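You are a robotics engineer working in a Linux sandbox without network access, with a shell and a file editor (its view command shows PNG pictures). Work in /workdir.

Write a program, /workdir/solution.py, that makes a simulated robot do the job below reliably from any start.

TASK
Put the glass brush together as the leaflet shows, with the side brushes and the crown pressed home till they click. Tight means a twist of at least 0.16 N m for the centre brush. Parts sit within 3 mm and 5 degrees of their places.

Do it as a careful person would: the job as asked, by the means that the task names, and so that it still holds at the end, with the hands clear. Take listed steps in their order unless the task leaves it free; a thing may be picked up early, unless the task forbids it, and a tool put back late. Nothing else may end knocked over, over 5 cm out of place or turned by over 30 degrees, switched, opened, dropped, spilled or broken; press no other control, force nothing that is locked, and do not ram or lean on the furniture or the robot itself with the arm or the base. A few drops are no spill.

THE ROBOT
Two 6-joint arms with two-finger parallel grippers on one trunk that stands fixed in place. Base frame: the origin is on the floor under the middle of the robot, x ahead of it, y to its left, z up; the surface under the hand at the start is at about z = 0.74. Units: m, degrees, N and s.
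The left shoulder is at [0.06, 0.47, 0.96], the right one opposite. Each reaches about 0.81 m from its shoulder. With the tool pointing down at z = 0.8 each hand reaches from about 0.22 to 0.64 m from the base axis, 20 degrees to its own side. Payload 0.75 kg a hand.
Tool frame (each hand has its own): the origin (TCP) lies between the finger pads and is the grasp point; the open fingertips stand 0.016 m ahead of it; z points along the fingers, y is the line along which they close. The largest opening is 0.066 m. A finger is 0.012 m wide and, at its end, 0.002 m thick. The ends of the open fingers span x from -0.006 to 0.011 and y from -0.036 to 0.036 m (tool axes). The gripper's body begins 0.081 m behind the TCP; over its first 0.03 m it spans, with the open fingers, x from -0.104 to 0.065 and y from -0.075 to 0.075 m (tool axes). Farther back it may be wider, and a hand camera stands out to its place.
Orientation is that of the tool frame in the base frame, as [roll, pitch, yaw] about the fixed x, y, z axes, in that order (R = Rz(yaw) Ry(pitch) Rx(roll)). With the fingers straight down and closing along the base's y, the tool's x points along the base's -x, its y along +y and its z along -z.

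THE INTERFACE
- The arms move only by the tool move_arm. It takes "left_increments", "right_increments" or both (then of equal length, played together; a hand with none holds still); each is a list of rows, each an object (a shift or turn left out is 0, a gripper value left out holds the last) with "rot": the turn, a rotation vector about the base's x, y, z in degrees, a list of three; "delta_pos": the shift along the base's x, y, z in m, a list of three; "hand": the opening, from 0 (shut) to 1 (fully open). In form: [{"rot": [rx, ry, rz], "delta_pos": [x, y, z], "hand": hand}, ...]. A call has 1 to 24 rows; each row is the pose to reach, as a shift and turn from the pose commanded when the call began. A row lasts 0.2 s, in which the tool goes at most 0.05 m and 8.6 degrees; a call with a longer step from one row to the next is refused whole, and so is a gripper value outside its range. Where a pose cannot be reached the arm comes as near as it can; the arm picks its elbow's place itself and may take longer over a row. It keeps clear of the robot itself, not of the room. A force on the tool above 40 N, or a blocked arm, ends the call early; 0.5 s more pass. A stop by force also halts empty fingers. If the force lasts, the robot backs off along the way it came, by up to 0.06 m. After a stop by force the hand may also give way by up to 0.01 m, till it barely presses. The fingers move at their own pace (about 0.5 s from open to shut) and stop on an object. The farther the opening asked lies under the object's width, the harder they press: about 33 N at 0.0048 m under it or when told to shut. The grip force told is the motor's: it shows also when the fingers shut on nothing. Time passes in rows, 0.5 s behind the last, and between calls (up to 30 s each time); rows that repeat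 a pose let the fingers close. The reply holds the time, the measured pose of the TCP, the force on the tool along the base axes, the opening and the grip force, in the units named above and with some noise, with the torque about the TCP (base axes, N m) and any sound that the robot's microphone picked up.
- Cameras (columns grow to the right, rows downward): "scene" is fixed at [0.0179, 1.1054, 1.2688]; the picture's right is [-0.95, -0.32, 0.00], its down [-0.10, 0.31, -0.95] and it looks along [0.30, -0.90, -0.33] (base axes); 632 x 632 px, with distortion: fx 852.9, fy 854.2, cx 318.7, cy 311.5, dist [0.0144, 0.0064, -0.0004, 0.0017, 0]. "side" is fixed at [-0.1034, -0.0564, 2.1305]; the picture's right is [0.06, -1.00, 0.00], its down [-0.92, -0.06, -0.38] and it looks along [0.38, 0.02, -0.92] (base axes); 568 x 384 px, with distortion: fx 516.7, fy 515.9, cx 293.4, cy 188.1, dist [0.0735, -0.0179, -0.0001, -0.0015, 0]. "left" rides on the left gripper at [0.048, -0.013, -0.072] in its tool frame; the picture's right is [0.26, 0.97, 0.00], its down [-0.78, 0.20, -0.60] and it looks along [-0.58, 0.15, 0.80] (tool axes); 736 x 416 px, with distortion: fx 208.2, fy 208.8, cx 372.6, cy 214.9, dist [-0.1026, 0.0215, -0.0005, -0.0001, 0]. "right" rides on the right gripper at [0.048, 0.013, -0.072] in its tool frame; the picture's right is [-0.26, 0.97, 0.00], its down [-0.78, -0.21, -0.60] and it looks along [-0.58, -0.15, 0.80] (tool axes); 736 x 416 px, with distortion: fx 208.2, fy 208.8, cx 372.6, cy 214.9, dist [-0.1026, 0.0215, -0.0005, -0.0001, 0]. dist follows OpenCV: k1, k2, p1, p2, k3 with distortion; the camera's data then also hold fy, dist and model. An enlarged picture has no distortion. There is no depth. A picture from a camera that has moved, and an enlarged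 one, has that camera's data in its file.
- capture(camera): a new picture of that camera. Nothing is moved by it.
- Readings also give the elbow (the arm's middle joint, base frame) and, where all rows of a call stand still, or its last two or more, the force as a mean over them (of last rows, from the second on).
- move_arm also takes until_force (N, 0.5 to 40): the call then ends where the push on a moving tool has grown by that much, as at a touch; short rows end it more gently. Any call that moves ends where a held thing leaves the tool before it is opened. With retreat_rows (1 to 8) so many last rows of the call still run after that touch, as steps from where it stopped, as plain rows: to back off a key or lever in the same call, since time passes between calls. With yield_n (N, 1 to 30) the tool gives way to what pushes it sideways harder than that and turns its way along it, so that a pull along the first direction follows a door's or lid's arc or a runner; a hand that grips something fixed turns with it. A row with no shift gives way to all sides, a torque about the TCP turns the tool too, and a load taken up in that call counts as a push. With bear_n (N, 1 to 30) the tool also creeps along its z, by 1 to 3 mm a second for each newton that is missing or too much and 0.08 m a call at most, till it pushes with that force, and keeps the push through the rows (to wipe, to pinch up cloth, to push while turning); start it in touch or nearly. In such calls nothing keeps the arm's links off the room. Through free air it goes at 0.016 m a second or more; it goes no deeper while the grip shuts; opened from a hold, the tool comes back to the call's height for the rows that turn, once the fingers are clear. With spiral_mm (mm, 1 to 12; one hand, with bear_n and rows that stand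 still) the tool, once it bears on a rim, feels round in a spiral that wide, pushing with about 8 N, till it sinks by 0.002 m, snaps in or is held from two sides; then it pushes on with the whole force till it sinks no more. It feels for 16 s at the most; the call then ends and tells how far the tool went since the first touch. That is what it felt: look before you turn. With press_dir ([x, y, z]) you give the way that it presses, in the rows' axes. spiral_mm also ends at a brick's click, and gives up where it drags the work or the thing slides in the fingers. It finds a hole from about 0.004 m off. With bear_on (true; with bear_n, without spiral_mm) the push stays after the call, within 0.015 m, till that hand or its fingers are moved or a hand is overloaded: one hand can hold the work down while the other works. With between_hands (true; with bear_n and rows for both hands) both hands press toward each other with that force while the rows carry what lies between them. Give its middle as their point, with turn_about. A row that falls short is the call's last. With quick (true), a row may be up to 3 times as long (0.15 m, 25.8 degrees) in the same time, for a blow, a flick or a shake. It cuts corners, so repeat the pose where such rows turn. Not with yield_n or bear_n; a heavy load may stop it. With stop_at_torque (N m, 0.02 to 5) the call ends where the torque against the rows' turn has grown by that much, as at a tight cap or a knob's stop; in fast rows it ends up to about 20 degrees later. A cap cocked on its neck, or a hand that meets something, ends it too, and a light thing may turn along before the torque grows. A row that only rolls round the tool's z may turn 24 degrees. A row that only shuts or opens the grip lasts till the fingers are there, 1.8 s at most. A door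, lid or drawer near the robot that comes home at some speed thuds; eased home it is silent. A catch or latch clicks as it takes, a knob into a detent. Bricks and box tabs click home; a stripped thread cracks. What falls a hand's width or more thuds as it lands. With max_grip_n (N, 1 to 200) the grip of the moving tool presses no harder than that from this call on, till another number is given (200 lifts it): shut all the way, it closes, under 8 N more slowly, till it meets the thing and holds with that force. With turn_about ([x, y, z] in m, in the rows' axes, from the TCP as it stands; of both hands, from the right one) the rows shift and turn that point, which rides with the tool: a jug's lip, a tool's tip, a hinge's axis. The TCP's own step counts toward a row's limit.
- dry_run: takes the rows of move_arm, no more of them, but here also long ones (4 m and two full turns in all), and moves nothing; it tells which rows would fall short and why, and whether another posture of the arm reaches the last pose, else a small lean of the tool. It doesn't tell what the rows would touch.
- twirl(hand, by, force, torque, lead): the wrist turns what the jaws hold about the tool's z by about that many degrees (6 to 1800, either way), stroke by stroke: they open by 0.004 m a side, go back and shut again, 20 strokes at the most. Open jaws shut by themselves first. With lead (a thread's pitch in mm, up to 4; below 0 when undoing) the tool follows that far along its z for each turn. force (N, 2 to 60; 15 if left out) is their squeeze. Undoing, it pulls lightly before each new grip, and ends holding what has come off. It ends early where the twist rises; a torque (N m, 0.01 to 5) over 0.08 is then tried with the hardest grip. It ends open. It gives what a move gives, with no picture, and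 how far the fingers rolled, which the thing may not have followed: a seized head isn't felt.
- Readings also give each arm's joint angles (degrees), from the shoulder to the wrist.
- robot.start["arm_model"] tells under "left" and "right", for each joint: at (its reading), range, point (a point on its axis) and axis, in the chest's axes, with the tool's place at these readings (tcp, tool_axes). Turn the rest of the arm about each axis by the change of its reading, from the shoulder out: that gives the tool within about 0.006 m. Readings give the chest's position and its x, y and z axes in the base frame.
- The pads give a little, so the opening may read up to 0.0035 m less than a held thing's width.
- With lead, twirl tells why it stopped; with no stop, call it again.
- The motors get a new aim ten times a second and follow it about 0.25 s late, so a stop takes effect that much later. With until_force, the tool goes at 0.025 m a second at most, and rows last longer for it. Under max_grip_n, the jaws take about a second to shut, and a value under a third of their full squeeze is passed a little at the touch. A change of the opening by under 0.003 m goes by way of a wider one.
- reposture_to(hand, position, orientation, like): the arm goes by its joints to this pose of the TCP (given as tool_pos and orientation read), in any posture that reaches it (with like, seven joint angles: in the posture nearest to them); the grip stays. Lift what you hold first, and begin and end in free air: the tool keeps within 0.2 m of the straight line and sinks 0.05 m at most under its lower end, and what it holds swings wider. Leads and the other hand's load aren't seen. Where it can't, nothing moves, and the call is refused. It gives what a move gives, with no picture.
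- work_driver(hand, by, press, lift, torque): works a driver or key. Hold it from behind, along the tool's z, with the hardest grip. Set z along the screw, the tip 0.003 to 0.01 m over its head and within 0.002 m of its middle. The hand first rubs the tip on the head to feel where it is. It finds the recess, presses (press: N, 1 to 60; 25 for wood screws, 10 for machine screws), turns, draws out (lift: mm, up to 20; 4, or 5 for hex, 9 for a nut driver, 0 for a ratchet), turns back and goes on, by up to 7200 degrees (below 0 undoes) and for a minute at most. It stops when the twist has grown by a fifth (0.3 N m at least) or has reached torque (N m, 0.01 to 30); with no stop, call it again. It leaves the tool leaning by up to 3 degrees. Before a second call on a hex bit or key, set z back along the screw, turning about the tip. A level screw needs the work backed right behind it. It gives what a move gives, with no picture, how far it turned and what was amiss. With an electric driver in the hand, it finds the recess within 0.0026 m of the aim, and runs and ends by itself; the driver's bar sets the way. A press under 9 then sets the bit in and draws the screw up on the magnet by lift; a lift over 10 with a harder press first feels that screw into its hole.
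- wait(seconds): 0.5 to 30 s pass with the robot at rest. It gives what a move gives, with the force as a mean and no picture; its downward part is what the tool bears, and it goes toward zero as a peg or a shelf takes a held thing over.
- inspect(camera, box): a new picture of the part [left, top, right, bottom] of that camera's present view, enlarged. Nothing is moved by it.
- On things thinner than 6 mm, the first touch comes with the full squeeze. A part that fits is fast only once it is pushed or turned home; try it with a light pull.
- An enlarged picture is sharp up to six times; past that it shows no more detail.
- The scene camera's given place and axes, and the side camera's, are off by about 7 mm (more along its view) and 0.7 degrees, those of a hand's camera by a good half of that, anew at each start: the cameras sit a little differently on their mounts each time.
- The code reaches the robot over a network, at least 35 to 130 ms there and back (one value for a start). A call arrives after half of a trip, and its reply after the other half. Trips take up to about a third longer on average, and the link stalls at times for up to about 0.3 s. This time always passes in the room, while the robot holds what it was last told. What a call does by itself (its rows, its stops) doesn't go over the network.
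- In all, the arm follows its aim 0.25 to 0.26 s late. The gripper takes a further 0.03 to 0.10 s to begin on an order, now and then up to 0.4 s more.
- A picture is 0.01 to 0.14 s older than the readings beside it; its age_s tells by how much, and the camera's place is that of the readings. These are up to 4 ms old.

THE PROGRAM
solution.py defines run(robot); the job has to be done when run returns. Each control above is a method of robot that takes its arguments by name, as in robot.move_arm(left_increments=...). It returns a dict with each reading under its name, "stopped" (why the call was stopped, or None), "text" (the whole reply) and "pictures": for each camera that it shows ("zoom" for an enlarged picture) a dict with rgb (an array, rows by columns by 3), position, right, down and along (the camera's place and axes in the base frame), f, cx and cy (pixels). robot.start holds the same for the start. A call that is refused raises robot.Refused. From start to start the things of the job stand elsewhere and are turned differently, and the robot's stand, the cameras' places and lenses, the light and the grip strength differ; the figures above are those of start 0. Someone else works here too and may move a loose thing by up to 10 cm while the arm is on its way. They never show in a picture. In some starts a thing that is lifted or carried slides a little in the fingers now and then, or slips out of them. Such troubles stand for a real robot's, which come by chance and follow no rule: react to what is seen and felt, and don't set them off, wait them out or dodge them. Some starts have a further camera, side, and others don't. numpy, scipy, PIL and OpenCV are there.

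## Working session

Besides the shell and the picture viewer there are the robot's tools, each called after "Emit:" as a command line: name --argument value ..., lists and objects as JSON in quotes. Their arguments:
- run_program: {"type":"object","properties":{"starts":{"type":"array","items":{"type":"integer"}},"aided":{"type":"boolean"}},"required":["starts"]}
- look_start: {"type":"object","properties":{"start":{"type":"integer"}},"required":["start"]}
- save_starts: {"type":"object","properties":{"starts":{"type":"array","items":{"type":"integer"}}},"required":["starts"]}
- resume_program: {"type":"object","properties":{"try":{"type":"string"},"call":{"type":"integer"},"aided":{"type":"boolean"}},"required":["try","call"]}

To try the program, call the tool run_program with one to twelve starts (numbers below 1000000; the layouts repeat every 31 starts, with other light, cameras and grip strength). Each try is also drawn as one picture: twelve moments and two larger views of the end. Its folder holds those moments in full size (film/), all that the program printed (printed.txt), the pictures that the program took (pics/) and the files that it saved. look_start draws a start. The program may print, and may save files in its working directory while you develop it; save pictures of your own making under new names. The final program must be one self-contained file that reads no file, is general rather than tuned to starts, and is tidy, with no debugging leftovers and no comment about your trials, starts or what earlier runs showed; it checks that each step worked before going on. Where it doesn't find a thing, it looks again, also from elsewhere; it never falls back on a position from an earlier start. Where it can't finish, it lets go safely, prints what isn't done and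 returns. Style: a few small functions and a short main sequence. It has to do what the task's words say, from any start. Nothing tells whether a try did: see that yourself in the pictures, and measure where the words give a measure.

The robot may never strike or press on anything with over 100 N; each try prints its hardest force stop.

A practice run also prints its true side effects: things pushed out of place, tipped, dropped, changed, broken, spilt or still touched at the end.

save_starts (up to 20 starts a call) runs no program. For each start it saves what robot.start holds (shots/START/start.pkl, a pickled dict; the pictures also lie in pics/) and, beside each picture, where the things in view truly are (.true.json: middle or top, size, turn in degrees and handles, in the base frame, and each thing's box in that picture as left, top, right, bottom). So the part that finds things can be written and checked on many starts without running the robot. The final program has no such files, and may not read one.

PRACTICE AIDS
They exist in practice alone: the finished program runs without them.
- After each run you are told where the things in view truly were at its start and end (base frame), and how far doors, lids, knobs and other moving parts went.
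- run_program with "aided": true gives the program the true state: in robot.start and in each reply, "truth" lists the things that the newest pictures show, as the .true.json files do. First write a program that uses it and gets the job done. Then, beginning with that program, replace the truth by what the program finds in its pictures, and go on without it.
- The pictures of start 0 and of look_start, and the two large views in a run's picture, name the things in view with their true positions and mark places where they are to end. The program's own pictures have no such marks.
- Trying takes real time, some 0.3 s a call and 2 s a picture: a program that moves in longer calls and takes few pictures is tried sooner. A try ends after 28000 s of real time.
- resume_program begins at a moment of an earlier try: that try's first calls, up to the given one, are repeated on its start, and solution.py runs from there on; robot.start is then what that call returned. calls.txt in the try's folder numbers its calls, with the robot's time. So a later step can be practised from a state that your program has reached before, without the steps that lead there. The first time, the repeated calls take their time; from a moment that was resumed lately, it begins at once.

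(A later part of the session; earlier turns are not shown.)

```bash
cd /workdir; cat src/g_work.py
```

```text
# ---------------------------------------------------------------- taking, passing and putting down

def refit(cell, thing, views, guesses, reach=8):
    """Corrects a thing's pose by new pictures; tells if they show it."""
    fit = best_fit(views, thing.shape, guesses, cell.beside(thing), reach)
    SEEN(thing, views, fit)
    if fit.score > 0.37:
        thing.pose = fit.pose
    return fit.score > 0.37


def check_base(cell, views):
    if not refit(cell, cell.base, views, resting_guesses(cell.base, cell.base.pose)):
        raise Trouble('the base has moved')


def locate(cell, arm, thing):
    cell.park(cell.other(arm))
    if not find(cell, cell.look(arm, thing), thing, 0.4):
        thing.pose = None
        cell.loose.remove(thing)
        raise Trouble(f'the {thing.name} is not where it was seen')


def close_on(cell, arm, thing, grasp, T):
    """Brings the open hand before a part, sees that it is still there, and grips it."""
    arm.gap = spread(thing, grasp.width)
    cell.approach(arm, T @ shift(z=-BACK))
    views = [cell.snap(arm, thing.marks())]
    fit = Fit(views, thing.shape, thing.pose, (1, 1, 1, 0.2, 0.2, 0.5), 5, cell.beside(thing))
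    SEEN(thing, views, fit)
    if fit.score < 0.36 and fit.count > 30:
        raise Trouble(f'the {thing.name} has moved')
    T, thing.pose = fit.pose @ inv(thing.pose) @ T, fit.pose
    arm.glide(T, 3, 8 * MM)
    grip = inv(arm.tool()) @ thing.pose
    width = arm.grip(0)
    STATE(arm, 'grip', T)
    if not grasp.width - 6 * MM < width < grasp.width + 9 * MM:
        back_off(arm, spread(thing, max(width, grasp.width)))
        raise Trouble(f'the fingers missed the {thing.name}')
    arm.held, arm.grasp, arm.width, arm.mounts = thing, grip, width, grasp.mounts


def back_off(arm, gap):
    arm.held = None
    arm.grip(gap)
    arm.glide(arm.tool() @ shift(z=-BACK), pace=8 * MM)


def let_go(arm):
    arm.ease()
    back_off(arm, spread(arm.held, arm.width) - 2 * MM)


def take(cell, thing, seat=None):
    """Picks a part up with a grasp that leads on to its seat; returns the arm, or None if there is no way."""
    locate(cell, plan(cell, thing, seat)[1] or cell.arms[int(thing.middle()[1] < 0)], thing)
    _, arm, grasp, T = plan(cell, thing, seat)
    if arm:
        cell.park(cell.other(arm))
        DEBUG('take', thing.name, arm.side, round(np.arccos(-grasp.pose[2, 2]) / DEG), grasp.mounts)
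        close_on(cell, arm, thing, grasp, T)
        arm.glide(shift(z=50 * MM) @ T, pace=8 * MM)
        cell.withdraw(arm)
    return arm


def make_room(cell, thing):
    """Puts aside the nearest loose part that can be taken."""
    others = [other for other in cell.loose if other is not thing]
    for other in sorted(others, key=lambda other: other.distance(thing.marks()).min())[:3]:
        arm = take(cell, other)
        if arm:
            return put_down(cell, arm)


def measure_held(cell, arm, also=()):
    """The free hand looks how a part lies in the other one, where it may have slid or swung."""
    thing, pads = arm.held, arm.tool() @ shift(z=8 * MM)
    slips = [pads @ turn('y', swing * DEG) @ shift(x * MM, 0, z * MM) @ inv(pads)
             for x, z in ((0, 0), (0, 10), (10, 0), (-10, 0)) for swing in (0, 10, -10, 22, -22, 40, -40)]
    for _ in range(2):
        if not arm.holds():
            raise Trouble(f'the {thing.name} has slipped out')
        views = cell.look(cell.other(arm), thing, also)
        if refit(cell, thing, views, [(slip @ thing.pose, (6, 6, 6, 4, 4, 3)) for slip in slips]):
            arm.grasp = inv(arm.tool()) @ thing.pose
            return views
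    put_down(cell, arm)
    raise Trouble(f'the {thing.name} is not seen in the hand')


def hand_over(cell, giver, seat):
    thing, taker = giver.held, cell.other(giver)
    grasp = heir(mountings(cell, thing, seat), giver, thing, inv(giver.grasp))[1]
    if not grasp:
        put_down(cell, giver)
        raise Trouble(f'the {taker.side} hand cannot take the {thing.name} over')
    DEBUG('pass', round(np.arccos(-grasp.pose[2, 2]) / DEG))
    giving, taking = meeting(cell, giver, grasp)
    cell.park(taker)
    cell.travel(giver, giving)
    measure_held(cell, giver)
    close_on(cell, taker, thing, grasp, nearest(thing.pose @ spins(thing) @ grasp.pose, taker.tool(taking)))
    let_go(giver)
    cell.park(giver)
    return taker


def put_down(cell, arm):
    """Sets a held part low on a free spot of the table: a short one upright, a long one so that it rolls sideways."""
    thing, gap, count = arm.held, spread(arm.held, arm.width), 5000
    yaw, tilt, roll = random.uniform(-1, 1, (3, count)) * np.array([[180], [80], [12]]) * DEG
    T = turn('z', yaw) @ turn('y', tilt) @ turn('x', np.pi + roll)
    skin = np.vstack([cell.load(arm), finger_balls(gap)])
    T[:, 2, 3] = TABLE - (T[:, 2, :3] @ skin[:, :3].T - skin[:, 3]).min(1)
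    T[:, :2, 3] = random.uniform((0.28, -0.45), (0.52, 0.45), (count, 2))
    places = T @ arm.grasp
    points = apply(places, apply(inv(thing.pose), thing.marks()))
    free = np.min([other.distance(points) for other in cell.beside(thing)] + [cell.room(points, 0)], axis=(0, 2))
    lean = np.arccos(places[:, 2, 2].clip(-1, 1))
    fall = along(places, thing.length / 2)[:, 2] - TABLE + 0.1 * (thing.length < 0.1) * lean
    costs = strain(cell, arm, thing, T, gap, 50 * MM) + 0.08 / np.maximum(free, 1e-9) + 60 * fall
    costs += 3 * abs(T[:, 1, 3]) + 2 * abs(places[:, 1, 2])
    if costs.min() > 100:
        raise Trouble(f'no spot to put the {thing.name} down')
    DEBUG('put down', places[costs.argmin()][:3, 2:].T, 'cost %.1f' % costs.min())
    cell.park(cell.other(arm))
    cell.approach(arm, shift(z=40 * MM) @ T[costs.argmin()])
    arm.glide(T[costs.argmin()], pace=4 * MM, learn=0)
    let_go(arm)


# ---------------------------------------------------------------- mounting

STROKE_STEP = 7.2


def seat_of(cell, step):
    return cell.base.pose @ shift(*step.seat)


def above_seat(cell, thing, step):
    """How high a part stands over its seat; infinite if it is beside it or askew."""
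    T = inv(seat_of(cell, step)) @ thing.pose
    askew = norm(along(T, thing.length / 2)[:2]) > 3.5 * MM or abs(T[2, 2]) < np.cos(4 * DEG)
    return np.inf if askew else along(T, thing.length / 2)[2] - thing.length / 2


def press(arm, T, clicks):
    """Leans on the part from the shoulder, newton by newton, till it is home; tells if it is."""
    for _ in range(10 if clicks else 4):
        if arm.clicked if clicks else arm.tool()[2, 3] < T[2, 3] + 1.5 * MM:
            return True
        if arm.command([arm.aim + SHOULDER * norm(chain(arm.q)[2][:2, 3]) * DEG], rest=2):
            break
        STATE(arm, 'press', T)
    return arm.clicked or arm.tool()[2, 3] < T[2, 3] + (1 if clicks else 6) * MM


def dip(arm, T):
    """Lowers a held part through a tool pose by the shoulder alone, whose arc is steady; tells if it got by."""
    q, foot = arm.solve(T), arm.grasp[:3, 3]
    sink = SHOULDER / norm(apply(inv(arm.mount) @ T, foot)[:2])
    for _ in range(10):
        arm.glide(arm.tool(q - 5 * MM * sink))
        crossing = arm.q + sink * apply(arm.tool() - T, foot)[2]
        miss = norm(apply(arm.tool(crossing) - T, foot))
        DEBUG('   miss %.1f' % (miss / MM), (arm.tool() - T)[:3, 3] / MM)
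        if miss < 0.7 * MM and norm(arm.q - q + 5 * MM * sink) < 1 * DEG:
            break
    arm.drive([crossing + depth * MM * sink for depth in (-2, 1, 4, 7)], learn=0)
    STATE(arm, 'dip', T)
    return arm.tool()[2, 3] < T[2, 3] - 2.5 * MM


def set_in(cell, arm, step):
    """Carries the held part over its seat, lines it up by the other hand's pictures, and sets it home."""
    thing, hover = arm.held, shift(z=step.entry + 18 * MM)
    for attempt in range(6):
        options = seat_of(cell, step) @ spins(thing) @ inv(arm.grasp)
        costs = strain(cell, arm, thing, options, spread(thing, arm.width), 45 * MM) + winding(arm, options)
        if costs.min() == np.inf:
            break
        T = options[np.argmin(costs + (attempt > 0) * norm(options - arm.tool(), axis=(1, 2)))]
        cell.park(cell.other(arm))
        cell.approach(arm, hover @ T)
        check_base(cell, measure_held(cell, arm, [cell.base.marks(seat_of(cell, step)[:3, 3])]))
        T = nearest(seat_of(cell, step) @ spins(thing) @ inv(arm.grasp), arm.tool())
        if leeway(arm.solve(T)) < 0 or norm((hover @ T - arm.tool())[:2, 3]) > 12 * MM:
            continue
        arm.clicked = False
        for miss in np.r_[[[0, 0]], random.normal(0, 0.8 * MM, (2, 2))]:
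            if dip(arm, shift(*miss, step.entry) @ T):
                arm.glide(T, pace=3 * MM, learn=0)
                STATE(arm, 'down', T)
                if arm.tool()[2, 3] < T[2, 3] + step.entry - 4 * MM and press(arm, T, step.clicks):
                    return let_go(arm)
                break
        arm.ease()
        arm.glide(hover @ T, pace=4 * MM)
    put_down(cell, arm)
    raise Trouble(f'the {thing.name} does not go in')


def push_home(cell, thing, step):
    """Grips a part that stands in its seat and presses it home."""
    for _, arm, grasp in mountings(cell, thing, thing.pose)[:1]:
        cell.park(cell.other(arm))
        close_on(cell, arm, thing, grasp, easiest(cell, arm, thing, thing.pose, grasp, 45 * MM)[1])
        arm.clicked = False
        press(arm, shift(z=-above_seat(cell, thing, step)) @ arm.tool(), step.clicks)
        let_go(arm)
        return arm
    raise Trouble(f'no hand can press the {thing.name} home')


def check_seat(cell, thing, step, arm):
    """Looks if a part that was let go sits on its seat."""
    views = cell.look(arm, thing, [cell.base.marks(thing.middle())])
    check_base(cell, views)
    slack = (1, 1, 5, 5, 5, 1) if thing.name == 'guide ring' else (1, 1, 5, 0.7, 0.7, 1)
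    thing.pose = seat_of(cell, step)
    seen = refit(cell, thing, views, [(thing.pose, slack), (shift(z=6 * MM) @ thing.pose, slack)], 6)
    DEBUG('  above seat %.1f' % (above_seat(cell, thing, step) / MM))
    if not seen or above_seat(cell, thing, step) > 2.5 * MM:
        raise Trouble(f'the {thing.name} is not on its seat')


def stroke_plan(cell, brush):
    """The arm and the tool's poses, about the brush's foot, of the longest easy clockwise stroke."""
    turns, options = turn('z', np.arange(0, -360, -STROKE_STEP) * DEG), []
    for arm, grasp in itertools.product(cell.arms, grasps(150, 29, 6, (0, 10, 20, 30, 45))):
        ways = turns @ grasp.pose @ shift(2 * MM)
        costs = strain(cell, arm, brush, shift(*brush.pose[:3, 3]) @ ways, spread(brush, grasp.width), 0)
        for count in (19, 14, 10):
            worst = np.max([np.roll(costs, -k) for k in range(count)], axis=0)
            options.append((worst.min() + grasp.cost + 9 / count, arm, np.roll(ways, -worst.argmin(), 0)[:count]))
    cost, arm, way = min(options, key=lambda option: option[0])
    if cost == np.inf:
        raise Trouble('no hand can turn the centre brush')
    DEBUG('strokes', arm.side, round(np.arccos(-way[0, 2, 2]) / DEG), len(way))
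    return arm, way


def grip_head(cell, arm, brush, seat, start):
    """Sees where the base has got to and grips the centre brush's head."""
    whole = cell.base.joined(brush, seat)
    views = [cell.snap(arm, cell.base.marks())]
    fit = best_fit(views, whole.shape, resting_guesses(whole, whole.pose))
    SEEN(whole, views, fit)
    if fit.score < 0.4:
        raise Trouble('the base has moved')
    cell.base.pose, brush.pose = fit.pose, shift(*apply(fit.pose, seat))
    arm.glide(brush.pose @ start, 3, 8 * MM)
    if not 24 * MM < arm.grip(0) < 34 * MM:
        back_off(arm, 46 * MM)
        raise Trouble('the fingers missed the centre brush')


def tighten(arm, path):
    """Turns on in small steps, bearing down, till the twist is well over what is asked; tells if it is."""
    twists = []
    for q in np.vstack([between(a, b, 2 * DEG) for a, b in zip(path[:4], path[1:5])]):
        arm.drive([q], 0, True)
        twists.append(arm.twisting())
        DEBUG('   tighten', 'M %.2f' % twists[-1], 'F', arm.read('force'), (q - arm.q) / DEG, 'w%.1f' % (arm.read('width') / MM))
        if twists[-1] > TIGHT_PEAK or sum(twists[-6:]) / 6 > TIGHT_MEAN:
            return True
    return False


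def screw_home(cell, brush):
    """Turns the centre brush in, stroke by stroke, and tightens it once its twist has ended a stroke."""
    arm, way = stroke_plan(cell, brush)
    height, turned, stopped, tight, arm.gap = brush.pose[2, 3] - TABLE, 0, False, False, 46 * MM
    cell.park(cell.other(arm))
    cell.approach(arm, shift(*brush.pose[:3, 3]) @ way[0] @ shift(z=-BACK))
    while not tight and turned < 5 * 360:
        grip_head(cell, arm, brush, np.array([0, 0, max(height - PITCH * turned / 360, SCREWED_HOME)]), way[0])
        path = arm.solve(brush.pose @ way)
        if stopped:
            stopped, tight = False, tighten(arm, path)
        else:
            stopped = arm.drive(path[1:], 0, True, stop_at_torque=0.22) or arm.twisting() > 0.22
        reached = norm(path - arm.q, axis=1).argmin()
        turned += STROKE_STEP * max(reached, 1)
        DEBUG('  stroke', STROKE_STEP * reached, 'M', arm.read('moment').round(2).tolist(), 'F', arm.read('force'), (arm.tool() - brush.pose @ way[reached])[:3, 3] / MM, str(stopped)[:20])
        arm.ease()
        arm.grip(46 * MM)
        arm.drive(path[reached::-1])
    back_off(arm, 46 * MM)
    if not tight:
        raise Trouble('the centre brush does not get tight')
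    return arm


def choose(cell, step):
    """The loose part for a step; of two alike, the one that leaves the easier way for both."""
    parts = [part for part in cell.loose if part.name == step.name]
    if not parts:
        raise Trouble(f'the {step.name} is not found')
    opposite = cell.base.pose @ shift(*step.seat * (-1, -1, 1))
    return min(parts, key=lambda part: -1 if above_seat(cell, part, step) < step.entry or len(parts) == 1 else
               plan(cell, part, seat_of(cell, step))[0]
               + sum(min(plan(cell, other, opposite)[0], 5) for other in parts if other is not part))


def bring(cell, step):
    """Gets a step's part into its seat from whatever state it is in; returns it and the arm that did it."""
    for arm in cell.arms:
        if arm.held and arm.held.name != step.name:
            put_down(cell, arm)
    arm = next((arm for arm in cell.arms if arm.held), None)
    thing = arm.held if arm else choose(cell, step)
    if not arm and above_seat(cell, thing, step) < step.entry - 4 * MM:
        return thing, push_home(cell, thing, step)
    arm = arm or take(cell, thing, seat_of(cell, step))
    if not arm:
        make_room(cell, thing)
        raise Trouble(f'no hand could get at the {thing.name}')
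    if not arm.mounts:
        arm = hand_over(cell, arm, seat_of(cell, step))
    set_in(cell, arm, step)
    return thing, arm


def mount(cell, step):
    """Does one step of the leaflet and checks it."""
    thing, arm = bring(cell, step)
    cell.park(arm)
    check_seat(cell, thing, step, cell.other(arm))
    if step.clicks and not arm.clicked:
        check_seat(cell, thing, step, push_home(cell, thing, step))
    if thing.name == 'centre brush':
        step = step._replace(seat=np.array([0, 0, SCREWED_HOME]))
        check_seat(cell, thing, step, screw_home(cell, thing))
    cell.base = cell.base.joined(thing, step.seat)
    cell.loose.remove(thing)
    cell.parts.remove(thing)


# ---------------------------------------------------------------- the job

def regain(cell):
    """After a trouble: sees what the hands still hold, brings them clear and looks the table over."""
    for arm in cell.arms:
        if arm.held and (not arm.holds() or cell.other(arm).held and not arm.mounts):
            back_off(arm, spread(arm.held, arm.width))
    for arm in cell.arms:
        cell.park(arm)
    survey(cell)


def persist(cell, action, recovery, tries):
    for attempt in range(tries):
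        try:
            if attempt:
                recovery(cell)
            return action(cell)
        except (Trouble, cell.robot.Refused) as trouble:
            print(f'Trouble: {trouble}.')
    raise Trouble('giving up')


def retire(cell):
    for arm in cell.arms:
        if arm.held and arm.holds():
            put_down(cell, arm)
    for arm in cell.arms:
        cell.park(arm)


def run(robot):
    cell, steps = Cell(robot), list(STEPS)
    try:
        persist(cell, calibrate, retire, 3)
        persist(cell, survey, retire, 2)
        while steps:
            persist(cell, lambda cell: mount(cell, steps[0]), regain, 6)
            print(f'The {steps.pop(0).name} is mounted.')
    except Trouble:
        print('Not mounted:', ', '.join(step.name for step in steps))
    with contextlib.suppress(Trouble):
        persist(cell, retire, lambda cell: None, 3)
```

```bash
cd /workdir; cat src/b_vision.py src/d_cell.py
```

```text
# ---------------------------------------------------------------- pictures

TINTS = {'red': (.94, -.57, -.57), 'blue': (-.77, -.37, .94), 'green': (-.67, .94, -.47), 'yellow': (.5, .5, -1),
         'orange': (1, 0, -1), 'black': (-.33, -.33, -.33), 'grey': (.33, .33, .33)}
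HUES = {'red': (-20, 13), 'orange': (13, 38), 'yellow': (38, 72), 'green': (85, 165), 'blue': (198, 255)}


class View:
    """A picture with its camera: told is the pose as read, pose the calibrated one."""

    def __init__(self, picture):
        axes = np.array([picture['right'], picture['down'], picture['along']]).T
        self.told = self.pose = pose(Rotation.from_matrix(axes).as_matrix(), picture['position'])
        self.focal = np.array([picture['f'], picture.get('fy', picture['f'])])
        self.centre = np.array([picture['cx'], picture['cy']], float)
        self.lens = picture.get('dist', (0, 0))[:2]
        image = cv2.GaussianBlur(picture['rgb'].astype(np.float32), (0, 0), 0.8)
        pixels = image.reshape(-1, 3)[::7]
        grey = pixels[(pixels.max(1) < 240) & (pixels.min(1) > 40) & (pixels.min(1) > 0.7 * pixels.max(1))]
        if len(grey) > 100:
            image *= np.median(grey.mean(1, keepdims=True) / grey, axis=0)
        self.image, self.size = image, np.array(image.shape[1::-1])
        self.cover = np.full(image.shape[:2], 9, np.float32)

    def stretch(self, x):
        r2 = (x ** 2).sum(-1, keepdims=True)
        return 1 + self.lens[0] * r2 + self.lens[1] * r2 ** 2

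    def pixels(self, points):
        X = (points - self.pose[:3, 3]) @ self.pose[:3, :3]
        x = np.clip(X[..., :2] / np.maximum(X[..., 2:], 1e-4), -5, 5)
        return x * self.stretch(x) * self.focal + self.centre

    def rays(self, pixels):
        x = bent = (np.asarray(pixels, float) - self.centre) / self.focal
        for _ in range(20):
            x = bent / self.stretch(x)
        return np.concatenate([x, np.ones_like(x[..., :1])], -1) @ self.pose[:3, :3].T

    def on_level(self, pixels, z):
        rays = self.rays(pixels)
        return self.pose[:3, 3] + rays * (z - self.pose[2, 3]) / np.minimum(rays[..., 2:], -1e-3)

    def lookup(self, mask, pixels):
        u = np.clip(np.rint(pixels), 0, self.size - 1).astype(int)
        return mask[u[..., 1], u[..., 0]]

    def depth(self, points):
        return (points - self.pose[:3, 3]) @ self.pose[:3, 2]

    def project(self, points):
        """The pixels of points, and which of them lie in the picture and are not covered."""
        pixels, depth = self.pixels(points), self.depth(points)
        inside = ((pixels > 2) & (pixels < self.size - 3)).all(-1)
        return pixels, inside & (depth > 0) & (depth < self.lookup(self.cover, pixels))

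    def hide(self, groups):
        """Marks what groups of balls (x, y, z, radius) cover, and from what depth on."""
        corners = np.array(list(itertools.product((-0.75, 0.75), repeat=3))) @ self.pose[:3, :3].T
        hulls = [(balls[:, None, :3] + (balls[:, None, 3:] + 1 * MM) * corners).reshape(-1, 3) for balls in groups]
        hulls = [hull[self.depth(hull) > 8 * MM] for hull in hulls]
        for hull in sorted(filter(len, hulls), key=lambda hull: -self.depth(hull).min()):
            border = cv2.convexHull(np.clip(self.pixels(hull), -9e3, 9e3).astype(np.int32))
            cv2.fillConvexPoly(self.cover, border, float(self.depth(hull).min()) - 2 * MM)

    def mask(self, colour):
        hue, saturation, value = cv2.split(cv2.cvtColor(self.image, cv2.COLOR_RGB2HSV))
        hue = (hue + 20) % 360 - 20
        return (saturation > 0.4) & (saturation * value > 9) & (hue >= HUES[colour][0]) & (hue < HUES[colour][1])


def first_hit(size, eye, rays):
    """How far along each ray a solid is met (infinite where it is missed)."""
    x, y, z0, z1, r0, r1, bore, _ = size
    dz = np.where(abs(rays[:, 2]) < 1e-9, 1e-9, rays[:, 2])
    t0, t1 = np.sort([(z0 - eye[2]) / dz, (z1 - eye[2]) / dz], axis=0)
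    t0, slope, o = np.maximum(t0, 0), (r1 - r0) / (z1 - z0), eye[:2] - (x, y)
    r_eye = r0 + slope * (eye[2] - z0)
    a = (rays[:, :2] ** 2).sum(1) - (slope * dz) ** 2
    b, c = rays[:, :2] @ o - r_eye * slope * dz, o @ o - r_eye ** 2
    wall = (-b - np.sqrt(np.maximum(b * b - a * c, 0))) / np.where(abs(a) < 1e-12, 1e-12, a)
    wall = np.where((b * b > a * c) & (wall >= t0) & (wall <= t1), wall, np.inf)
    t = np.where(a * t0 ** 2 + 2 * b * t0 + c <= 0, t0, wall)
    through = np.maximum(norm(o + rays[:, :2] * t0[:, None], axis=1), norm(o + rays[:, :2] * t1[:, None], axis=1))
    return np.where((t1 > 0) & (through >= bore), t, np.inf)


def edges(size, eye, step=2 * MM):
    """Points on a solid's rims and flanks as seen from the eye, with their tangents."""
    x, y, z0, z1, r0, r1, bore, _ = size
    for z, r in [(z0, r0), (z1, r1)] + [(z0, bore), (z1, bore)] * bool(bore):
        a = np.linspace(0, 2 * np.pi, int(np.clip(2 * np.pi * r / step, 16, 120)), endpoint=False)
        yield np.c_[x + r * np.cos(a), y + r * np.sin(a), z + 0 * a, -np.sin(a), np.cos(a), 0 * a]
    o = eye[:2] - (x, y)
    cosine = (r0 + (r1 - r0) / (z1 - z0) * (eye[2] - z0)) / (norm(o) + 1e-9)
    for side in (-1, 1) * bool(abs(cosine) < 1):
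        a = np.arctan2(o[1], o[0]) + side * np.arccos(cosine)
        foot, head = (np.array([x + r * np.cos(a), y + r * np.sin(a), z]) for r, z in [(r0, z0), (r1, z1)])
        n = max(2, int((z1 - z0) / step))
        yield np.c_[foot + (np.arange(n)[:, None] + 0.5) / n * (head - foot), np.tile(head - foot, (n, 1))]


def outline(shape, eye):
    """Where a shape's colours end as seen from the eye: points, outward normals and their solids."""
    found = [np.vstack(list(edges(size, eye))) for _, size in shape]
    owner = np.repeat(np.arange(len(shape)), [len(f) for f in found])
    points, tangents = np.hsplit(np.vstack(found), 2)
    normals = unit(np.cross(tangents, points - eye))
    depth = np.array([[first_hit(size, eye, points + side * 0.4 * MM * normals - eye) for _, size in shape]
                      + [np.full(len(points), 9.0)] for side in (-1, 1)])
    flip = depth[1].argmin(0) == owner
    inner, outer = np.where(flip, depth[::-1], depth)
    colours = np.array([colour for colour, _ in shape] + [''])
    keep = (inner.argmin(0) == owner) & (colours[outer.argmin(0)] != colours[owner]) & (outer.min(0) > 0.99)
    return points[keep], np.where(flip[:, None], -normals, normals)[keep], owner[keep]


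def match_outline(view, shape, T, reach, others):
    """Seeks the picture's edge beside each outline point: rows of gradient, offset, spread, weight."""
    points, normals, owner = outline(shape, apply(inv(T), view.pose[:3, 3]))
    world = apply(T, points)
    pixels, seen = view.project(world)
    for other in others:
        eye, targets = apply(inv(other.pose), view.pose[:3, 3]), apply(inv(other.pose), world)
        for _, size in other.shape:
            seen &= first_hit(size, eye, targets - eye) > 0.995
    if not seen.any():
        return np.zeros((0, 9))
    points, normals, owner, world, pixels = (a[seen] for a in (points, normals, owner, world, pixels))
    across = (view.pixels(apply(T, points + 0.1 * MM * normals)) - pixels) / (0.1 * MM)
    scale, rough = norm(across, axis=1), np.array([size[7] for _, size in shape])[owner]
    span = np.maximum(reach + 2 * rough, 3 / scale)
    steps = np.linspace(-1.5, 1.5, 61)
    line = (pixels[:, None] + steps[:, None] * (across * span[:, None])[:, None]).astype(np.float32)
    rgb = cv2.remap(view.image, line[..., 0], line[..., 1], cv2.INTER_LINEAR, borderMode=cv2.BORDER_REPLICATE)
    colours = np.array([colour for colour, _ in shape])[owner]
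    tint = np.einsum('ijk,ik->ij', rgb, np.array([TINTS[c] for c in colours]))
    light = rgb.mean(2)
    by_hue = np.isin(colours, list(HUES)) & ((rough > 0.6 * MM) | (reach > 2 * MM))
    tint = tint / (np.where(by_hue[:, None], light, light.mean(1, keepdims=True)) + 40)
    kernel = -steps[20:41] * np.exp(-0.5 * (steps[20:41] / 0.2) ** 2)
    drop = np.lib.stride_tricks.sliding_window_view(tint, 21, axis=1) @ (2 * kernel / abs(kernel).sum())
    drop[colours == 'grey'] = abs(drop[colours == 'grey'])
    k = np.clip((drop * np.exp(-0.5 * steps[10:51] ** 2)).argmax(1), 1, 39)
    before, peak, after = (drop[np.arange(len(k)), k + i] for i in (-1, 0, 1))
    fine = np.clip(0.5 * (before - after) / np.minimum(before - 2 * peak + after, -1e-9), -1, 1)
    offset = (steps[10 + k] + 0.05 * fine) * span
    weight = np.clip(peak / 0.08 - 0.4, 0, 1) * view.project(apply(T, points + normals * offset[:, None]))[1]
    return np.c_[normals, np.cross(points, normals), offset, np.hypot(rough, 0.4 / scale), weight]


class Fit:
    """A shape's pose fitted to pictures; slack says how freely it may leave the guess (mm, degrees)."""

    def __init__(self, views, shape, guess, slack, reach=6, others=()):
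        self.pose, prior = guess, np.diag(1 / (np.array(slack) * np.repeat([MM, DEG], 3)) ** 2)
        for span in np.r_[np.geomspace(reach, 1, int(2 + 2 * np.log2(reach))), 0.6, 0.6] * MM:
            rows = np.vstack([match_outline(view, shape, self.pose, span, others) for view in views])
            J, (offset, spread, weight), x = rows[:, :6], rows[:, 6:].T, np.zeros(6)
            spread = np.maximum(spread, span / 5)
            for _ in range(5):
                agree = weight / (1 + ((J @ x - offset) / (2.5 * spread)) ** 2) ** 2
                information = J.T @ (J * (agree / spread ** 2)[:, None]) / 4 + prior
                pull = J.T @ (agree * offset / spread ** 2) / 4 - prior @ untwist(inv(guess) @ self.pose)
                x = np.linalg.solve(information, pull)
            self.pose = self.pose @ twist(x)
        self.count, self.support, self.score = len(agree), agree.sum(), agree.sum() / max(len(agree), 20)
        self.merit = self.score * self.support


def best_fit(views, shape, guesses, others=(), reach=8):
    """The best fit from pairs of guess and slack, and then from nudged ones, till one is good."""
    fits = []
    for k in range(len(guesses) + 4):
        if k < len(guesses):
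            guess, slack = guesses[k]
        else:
            guess, slack = guesses[np.argmax([fit.merit for fit in fits[:len(guesses)]])]
            guess = guess @ twist(random.normal(0, 1, 6) * slack * np.repeat([MM, DEG], 3))
        fits.append(Fit(views, shape, guess, slack, reach, others))
        best = max(fits, key=lambda fit: fit.merit)
        if best.score > 0.52 and k + 1 >= min(2, len(guesses)):
            break
    return best


def socket_blobs(view):
    for colour in ('red', 'blue'):
        _, _, stats, middles = cv2.connectedComponentsWithStats(view.mask(colour).astype(np.uint8))
        for area, pixel in zip(stats[1:, 4], middles[1:]):
            place = view.on_level(pixel, TABLE + 34 * MM)
            if 12 * MM < np.sqrt(area) * view.depth(place) / view.focal[0] < 45 * MM:
                yield colour, complex(*place[:2]), pixel


def find_base(view):
    """Fits the base to one picture by its red and blue sockets; the camera's pose may be rough."""
    blobs, best = list(socket_blobs(view)), None
    for (one, a, _), (other, b, _), side in itertools.product(blobs, blobs, (1, -1)):
        if (one, other) != ('red', 'blue') or not 60 * MM < abs(b - a) < 105 * MM:
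            continue
        spoke = (b - a) / complex(-1, side)
        places = [a - spoke + spoke * 1j ** k for k in range(4)]
        pairs = [(np.r_[SOCKETS[k], 33] * MM, pixel) for k in range(4) for colour, place, pixel in blobs
                 if colour == SOCKET_COLOURS[k] and abs(place - places[k]) < 16 * MM]
        if len(pairs) < 3:
            continue
        points, pixels = map(np.array, zip(*pairs))
        guess = shift((a - spoke).real, (a - spoke).imag, TABLE) @ turn('z', np.angle(spoke))
        x = least_squares(lambda x: np.r_[(view.pixels(apply(guess @ twist(x), points)) - pixels).ravel(),
                                          30 * x[3:5]], np.zeros(6)).x
        fit = Fit([view], SHAPES['base'], guess @ twist(x), (30, 30, 30, 8, 8, 20))
        if fit.score > (best.score if best else 0.45) and fit.support > 80:
            best = fit
        if best and best.score > 0.6:
            break
    return best


# ---------------------------------------------------------------- the room, paths and looks

LEAN = 30 * DEG
LOW, HIGH = TABLE + 0.015, TABLE + 0.2


class Thing:
    def __init__(self, name, place, shape=None):
        self.name, self.shape, self.pose = name, shape or SHAPES[name], place
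        self.length = max(size[3] for _, size in self.shape)
        self.radius = max(norm(size[:2]) + size[4:6].max() for _, size in self.shape)

    def joined(self, part, seat):
        """This thing with a part on it at a seat (x, y, z)."""
        offset = np.r_[seat, seat[2], 0, 0, 0, 0]
        return Thing(self.name, self.pose, self.shape + [(colour, size + offset) for colour, size in part.shape])

    def middle(self):
        return along(self.pose, self.length / 2)

    def balls(self):
        """Small balls on the thing's skin, in its own frame."""
        rings = [(x, y, z, max(r0, r1)) for _, (x, y, z0, z1, r0, r1, _, _) in self.shape
                 for z in np.linspace(z0, z1, 2 + int((z1 - z0) / 0.03))]
        return np.array([(x + r * np.cos(a), y + r * np.sin(a), z, 0) for x, y, z, r in rings
                         for a in np.linspace(0, 2 * np.pi, 2 + int(r / 0.003), endpoint=False)])

    def marks(self, near=None):
        """A few points of the thing's skin in the room, if wished only those near a point."""
        points = apply(self.pose, self.balls()[:, :3])
        if near is not None:
            points = points[norm(points - near, axis=1) < 0.12]
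        return points[np.linspace(0, len(points) - 1, 12).astype(int)]

    def distance(self, points, place=None, colour=None):
        """How far points lie from the thing (roughly, where they are far from it)."""
        local, half = apply(inv(self.pose if place is None else place), points), self.length / 2
        far = np.maximum(norm(local[..., :2], axis=-1) - self.radius, abs(local[..., 2] - half) - half)
        near = far < 0.08
        sizes = np.array([size for own, size in self.shape if colour in (None, own)])
        p, (x, y, z0, z1, r0, r1, bore, _) = local[near][:, None], sizes.T
        r = np.hypot(p[..., 0] - x, p[..., 1] - y)
        radial = np.maximum(r - np.maximum(r0, r1), np.where(bore > 0, bore - r, -1))
        axial = np.maximum(z0 - p[..., 2], p[..., 2] - z1)
        inside = np.minimum(np.maximum(radial, axial), 0)
        far[near] = (np.hypot(np.maximum(radial, 0), np.maximum(axial, 0)) + inside).min(-1)
        return far


def bounds(points):
    middle = (points.min(0) + points.max(0)) / 2
    return middle, norm(points - middle, axis=1).max()


def between(a, b, step=5 * DEG):
    """Evenly spaced joint angles from a (left out) to b."""
    d = abs(b - a)
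    return np.linspace(a, b, 2 + int(max(d[:3].sum() * 1.2, norm(d)) / step))[1:]


def frames(forward, side):
    """Rotations whose z points forward and whose y lies towards the side."""
    x = unit(np.cross(side, forward))
    T = np.zeros(x.shape[:-1] + (4, 4)) + np.eye(4)
    T[..., :3, 0], T[..., :3, 1], T[..., :3, 2] = x, np.cross(unit(forward), x), unit(forward)
    return T


class Cell:
    """The two arms and all that is known of the things around them."""

    def __init__(self, robot):
        self.robot, self.reading = robot, dict(robot.start)
        self.arms = [Arm(robot, side, self.reading) for side in ('left', 'right')]
        self.parts = [Thing(step.name, None) for step in STEPS]
        self.base, self.loose, self.floor = None, [], HIGH
        self.leaflet, self.leaflet_width = shift(0.5, 0, TABLE), 2.0

    @property
    def things(self):
        return [self.base] * bool(self.base) + self.loose

    def beside(self, thing):
        return [other for other in self.things if other is not thing]

    def other(self, arm):
        return self.arms[arm is self.arms[0]]

    def load(self, arm):
        if arm.held:
            balls = arm.held.balls()
            return np.c_[apply(arm.grasp, balls[:, :3]), balls[:, 3]]

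    def from_leaflet(self, points):
        back, across, up = np.moveaxis(apply(inv(self.leaflet), points), -1, 0)
        before = up * np.sin(LEAN) - back * np.cos(LEAN)
        return np.max([before, abs(across) - self.leaflet_width / 2, up - 0.27], axis=0)

    def room(self, points, floor):
        """How far points lie from the table, the side walls, the robot's stand and the leaflet."""
        x, y, z = np.moveaxis(points, -1, 0)
        stand = np.maximum(x - 0.2, z - 0.85)
        shoulders = np.maximum(np.hypot(x - 0.06, abs(y) - 0.47) - 0.09, z - 0.98)
        return np.min([z - floor, 0.66 - abs(y), stand, shoulders, self.from_leaflet(points)], axis=0)

    def clearance(self, arm, q, gap=None, load=None, ignore=None, floor=None):
        """How near the arm and its load come to things and to the room, at each of these joint angles."""
        points, radii = arm.balls(q, gap, load)
        free = self.room(points, floor or self.floor)
        for thing in self.things:
            if thing not in (ignore, arm.held):
                free = np.minimum(free, thing.distance(points))
        return (free - radii).min(-1)

    def apart(self, arm, q, load=None):
        """How near the arm and its load come to the other arm as that stands now."""
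        points, radii = arm.balls(q, None, load)
        theirs, sizes = self.other(arm).balls(self.other(arm).q)
        free = np.ones(points.shape[:-1])
        near = ((points > theirs.min(0) - 0.17) & (points < theirs.max(0) + 0.17)).all(-1)
        free[near] = (cdist(points[near], theirs) - sizes).min(-1, initial=1)
        return (free - radii).min(-1)

    def freedom(self, arm, q):
        load = self.load(arm)
        return np.minimum(self.clearance(arm, q, load=load), self.apart(arm, q, load) - 10 * MM)

    def path(self, arm, goal, margin=25 * MM):
        """A free way for the joints, straight or by way of postures in between."""
        start = arm.q
        ends = self.freedom(arm, np.array([start, goal])) - 2 * MM

        def free(a, b):
            way = between(a, b, 3 * DEG)
            gone = [norm(way - end, axis=1) for end in (start, goal)]
            need = np.minimum(margin, np.minimum(ends[0] + 0.03 * gone[0], ends[1] + 0.03 * gone[1]))
            return all((self.freedom(arm, way[k]) > need[k]).all() for k in np.s_[2::4, :])

        if free(start, goal):
            return between(start, goal)
        mix = random.uniform(0, 1, (400, 1)).round() * 0.8 + random.uniform(0, 0.2, (400, 6))
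        mix[::2] = random.uniform(0, 1, (200, 1))
        vias = start + mix * (goal - start) + random.normal(0, 1, (400, 6)) * random.uniform(0.05, 0.7, (400, 1))
        vias = vias[leeway(vias) > 0]
        vias = vias[self.freedom(arm, vias) > margin]
        trees = [[], []]
        for via in vias[np.argsort(norm(vias - start, axis=1) + norm(vias - goal, axis=1))][:120]:
            for k, end in enumerate((start, goal)):
                if free(end, via):
                    trees[k].append(via)
                    for link in trees[1 - k][::-1][:4]:
                        if free(via, link):
                            corners = [start] + [via, link][::1 - 2 * k] + [goal]
                            return np.vstack([between(a, b) for a, b in zip(corners, corners[1:])])
        raise Trouble(f'no free way for the {arm.side} arm')

    def travel(self, arm, goal):
        way = np.vstack([arm.q, self.path(arm, goal)])
        slowness = np.clip(40 * MM / np.maximum(self.freedom(arm, way), 1 * MM), 1, 3).round().astype(int)
        steps = [np.linspace(a, b, 1 + max(m, n))[1:] for a, b, m, n in zip(way, way[1:], slowness, slowness[1:])]
        arm.drive(np.vstack(steps))

    def staging(self, arm, T):
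        """The freest pose near a tool pose from which a straight way leads to it."""
        offsets = np.r_[[0 * UP], unit(random.normal(0, 1, (60, 3)) + UP) * random.uniform(0.02, 0.07, (60, 1))]
        q = arm.solve(np.array([[shift(*s * offset) @ T for offset in offsets] for s in (0.15, 0.35, 0.65, 1)]))
        free = self.freedom(arm, q)
        usable = (leeway(q) > min(3 * DEG, leeway(q[0, 0]))).all(0) & (free > free[0, 0] - 1 * MM).all(0)
        merit = np.minimum(free[-1], 35 * MM) - 0.05 * norm(offsets, axis=1)
        return shift(*offsets[np.argmax(np.where(usable, merit, -1))]) @ T

    def approach(self, arm, T):
        self.travel(arm, arm.solve(self.staging(arm, T)))
        arm.glide(T)

    def park(self, arm):
        goal = np.array([np.sign(arm.shoulder[1, 3]) * -15, -25, 105, 0, 85, 0]) * DEG
        if norm(arm.q - goal) > 5 * DEG:
            self.withdraw(arm)
            self.travel(arm, goal)

    def withdraw(self, arm):
        if self.freedom(arm, arm.q) < 25 * MM:
            arm.glide(self.staging(arm, arm.tool()))

    def viewpoints(self, arm, target, distance, count=3000):
        """Free postures in which the hand's camera looks past the fingers at a point."""
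        forward = unit(random.normal(0, 1, (count, 3)) - 0.6 * UP)
        T = frames(forward, random.normal(0, 1, (count, 3))) @ turn('y', 5 * DEG)
        T[:, :3, 3] = target - forward * random.uniform(*distance, (count, 1)) - T[:, :3, :3] @ arm.eye[:3, 3]
        q = arm.solve(T)
        q = q[(leeway(q) > 3 * DEG) & (forward[:, 2] < 0)][:400]
        q = q[(self.freedom(arm, q) > 30 * MM) & (self.apart(arm, q) > 60 * MM)]
        if not len(q):
            raise Trouble(f'the {arm.side} hand finds no place to look from')
        return q

    def best_view(self, arm, thing, points, earlier):
        """The posture that shows most of some points at a thing, from another side than the earlier views."""
        middle, radius = bounds(points)
        q = self.viewpoints(arm, middle, (0.13 + 0.8 * radius, 0.25 + 0.8 * radius), 8000)
        eyes = arm.tool(q) @ arm.eye
        arm.camera.pose = np.eye(4)
        seen = arm.camera.project(apply(inv(eyes), points))[1]
        sight = points + np.linspace(0.08, 0.6, 8)[:, None, None, None] * (eyes[:, None, :3, 3] - points)
        for other in self.things:
            seen &= (other is thing) | (other.distance(sight).min(0) > 2 * MM)
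        middles, radii = self.other(arm).balls(self.other(arm).q)
        seen &= (cdist(sight.reshape(-1, 3), middles[::2]) > 1.2 * radii[::2]).all(1).reshape(8, len(q), -1).all(0)
        rays = eyes[:, :3, 3] - middle
        alike = [abs(unit(rays) @ unit(view.pose[:3, 3] - middle)) for view in earlier]
        alike.append(abs(unit(rays) @ thing.pose[:3, 2]) * (1 if thing.length > thing.radius else 0.8))
        effort = 0.08 * norm(q - arm.q, axis=1) + 2 * norm(rays, axis=1)
        return q[np.argmax(2 * seen.mean(1) - np.max(alike, 0) ** 3 - effort)]

    def look(self, arm, thing, also=()):
        """Two enlarged pictures of a thing, and of further points, from different sides."""
        points, views = np.vstack([thing.marks(), *also]), []
        for _ in range(2):
            self.travel(arm, self.best_view(arm, thing, points, views))
            views.append(self.snap(arm, points))
        return views

    def snap(self, arm, points=None):
        """A picture from the hand's camera, enlarged around some points if they are given."""
        if points is None:
            picture = self.robot.capture(camera=arm.side)['pictures'][arm.side]
        else:
            arm.camera.pose = arm.tool() @ arm.eye
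            around = np.repeat(points, 30, 0) + 0.04 * unit(random.normal(0, 1, (30 * len(points), 3)))
            corners = arm.camera.pixels(around)
            low = np.clip(corners.min(0), 0, arm.camera.size - 60)
            high = np.clip(corners.max(0), low + 60, arm.camera.size)
            picture = self.robot.inspect(camera=arm.side, box=[int(v) for v in (*low, *high)])['pictures']['zoom']
        view = View(picture)
        view.arm, view.pose = arm, arm.camera_pose(view.told)
        ours, theirs = (np.column_stack(each.balls(each.q)) for each in (arm, self.other(arm)))
        view.hide(finger_pieces(ours) + finger_pieces(theirs) + list(theirs[54:, None]))
        return view
```

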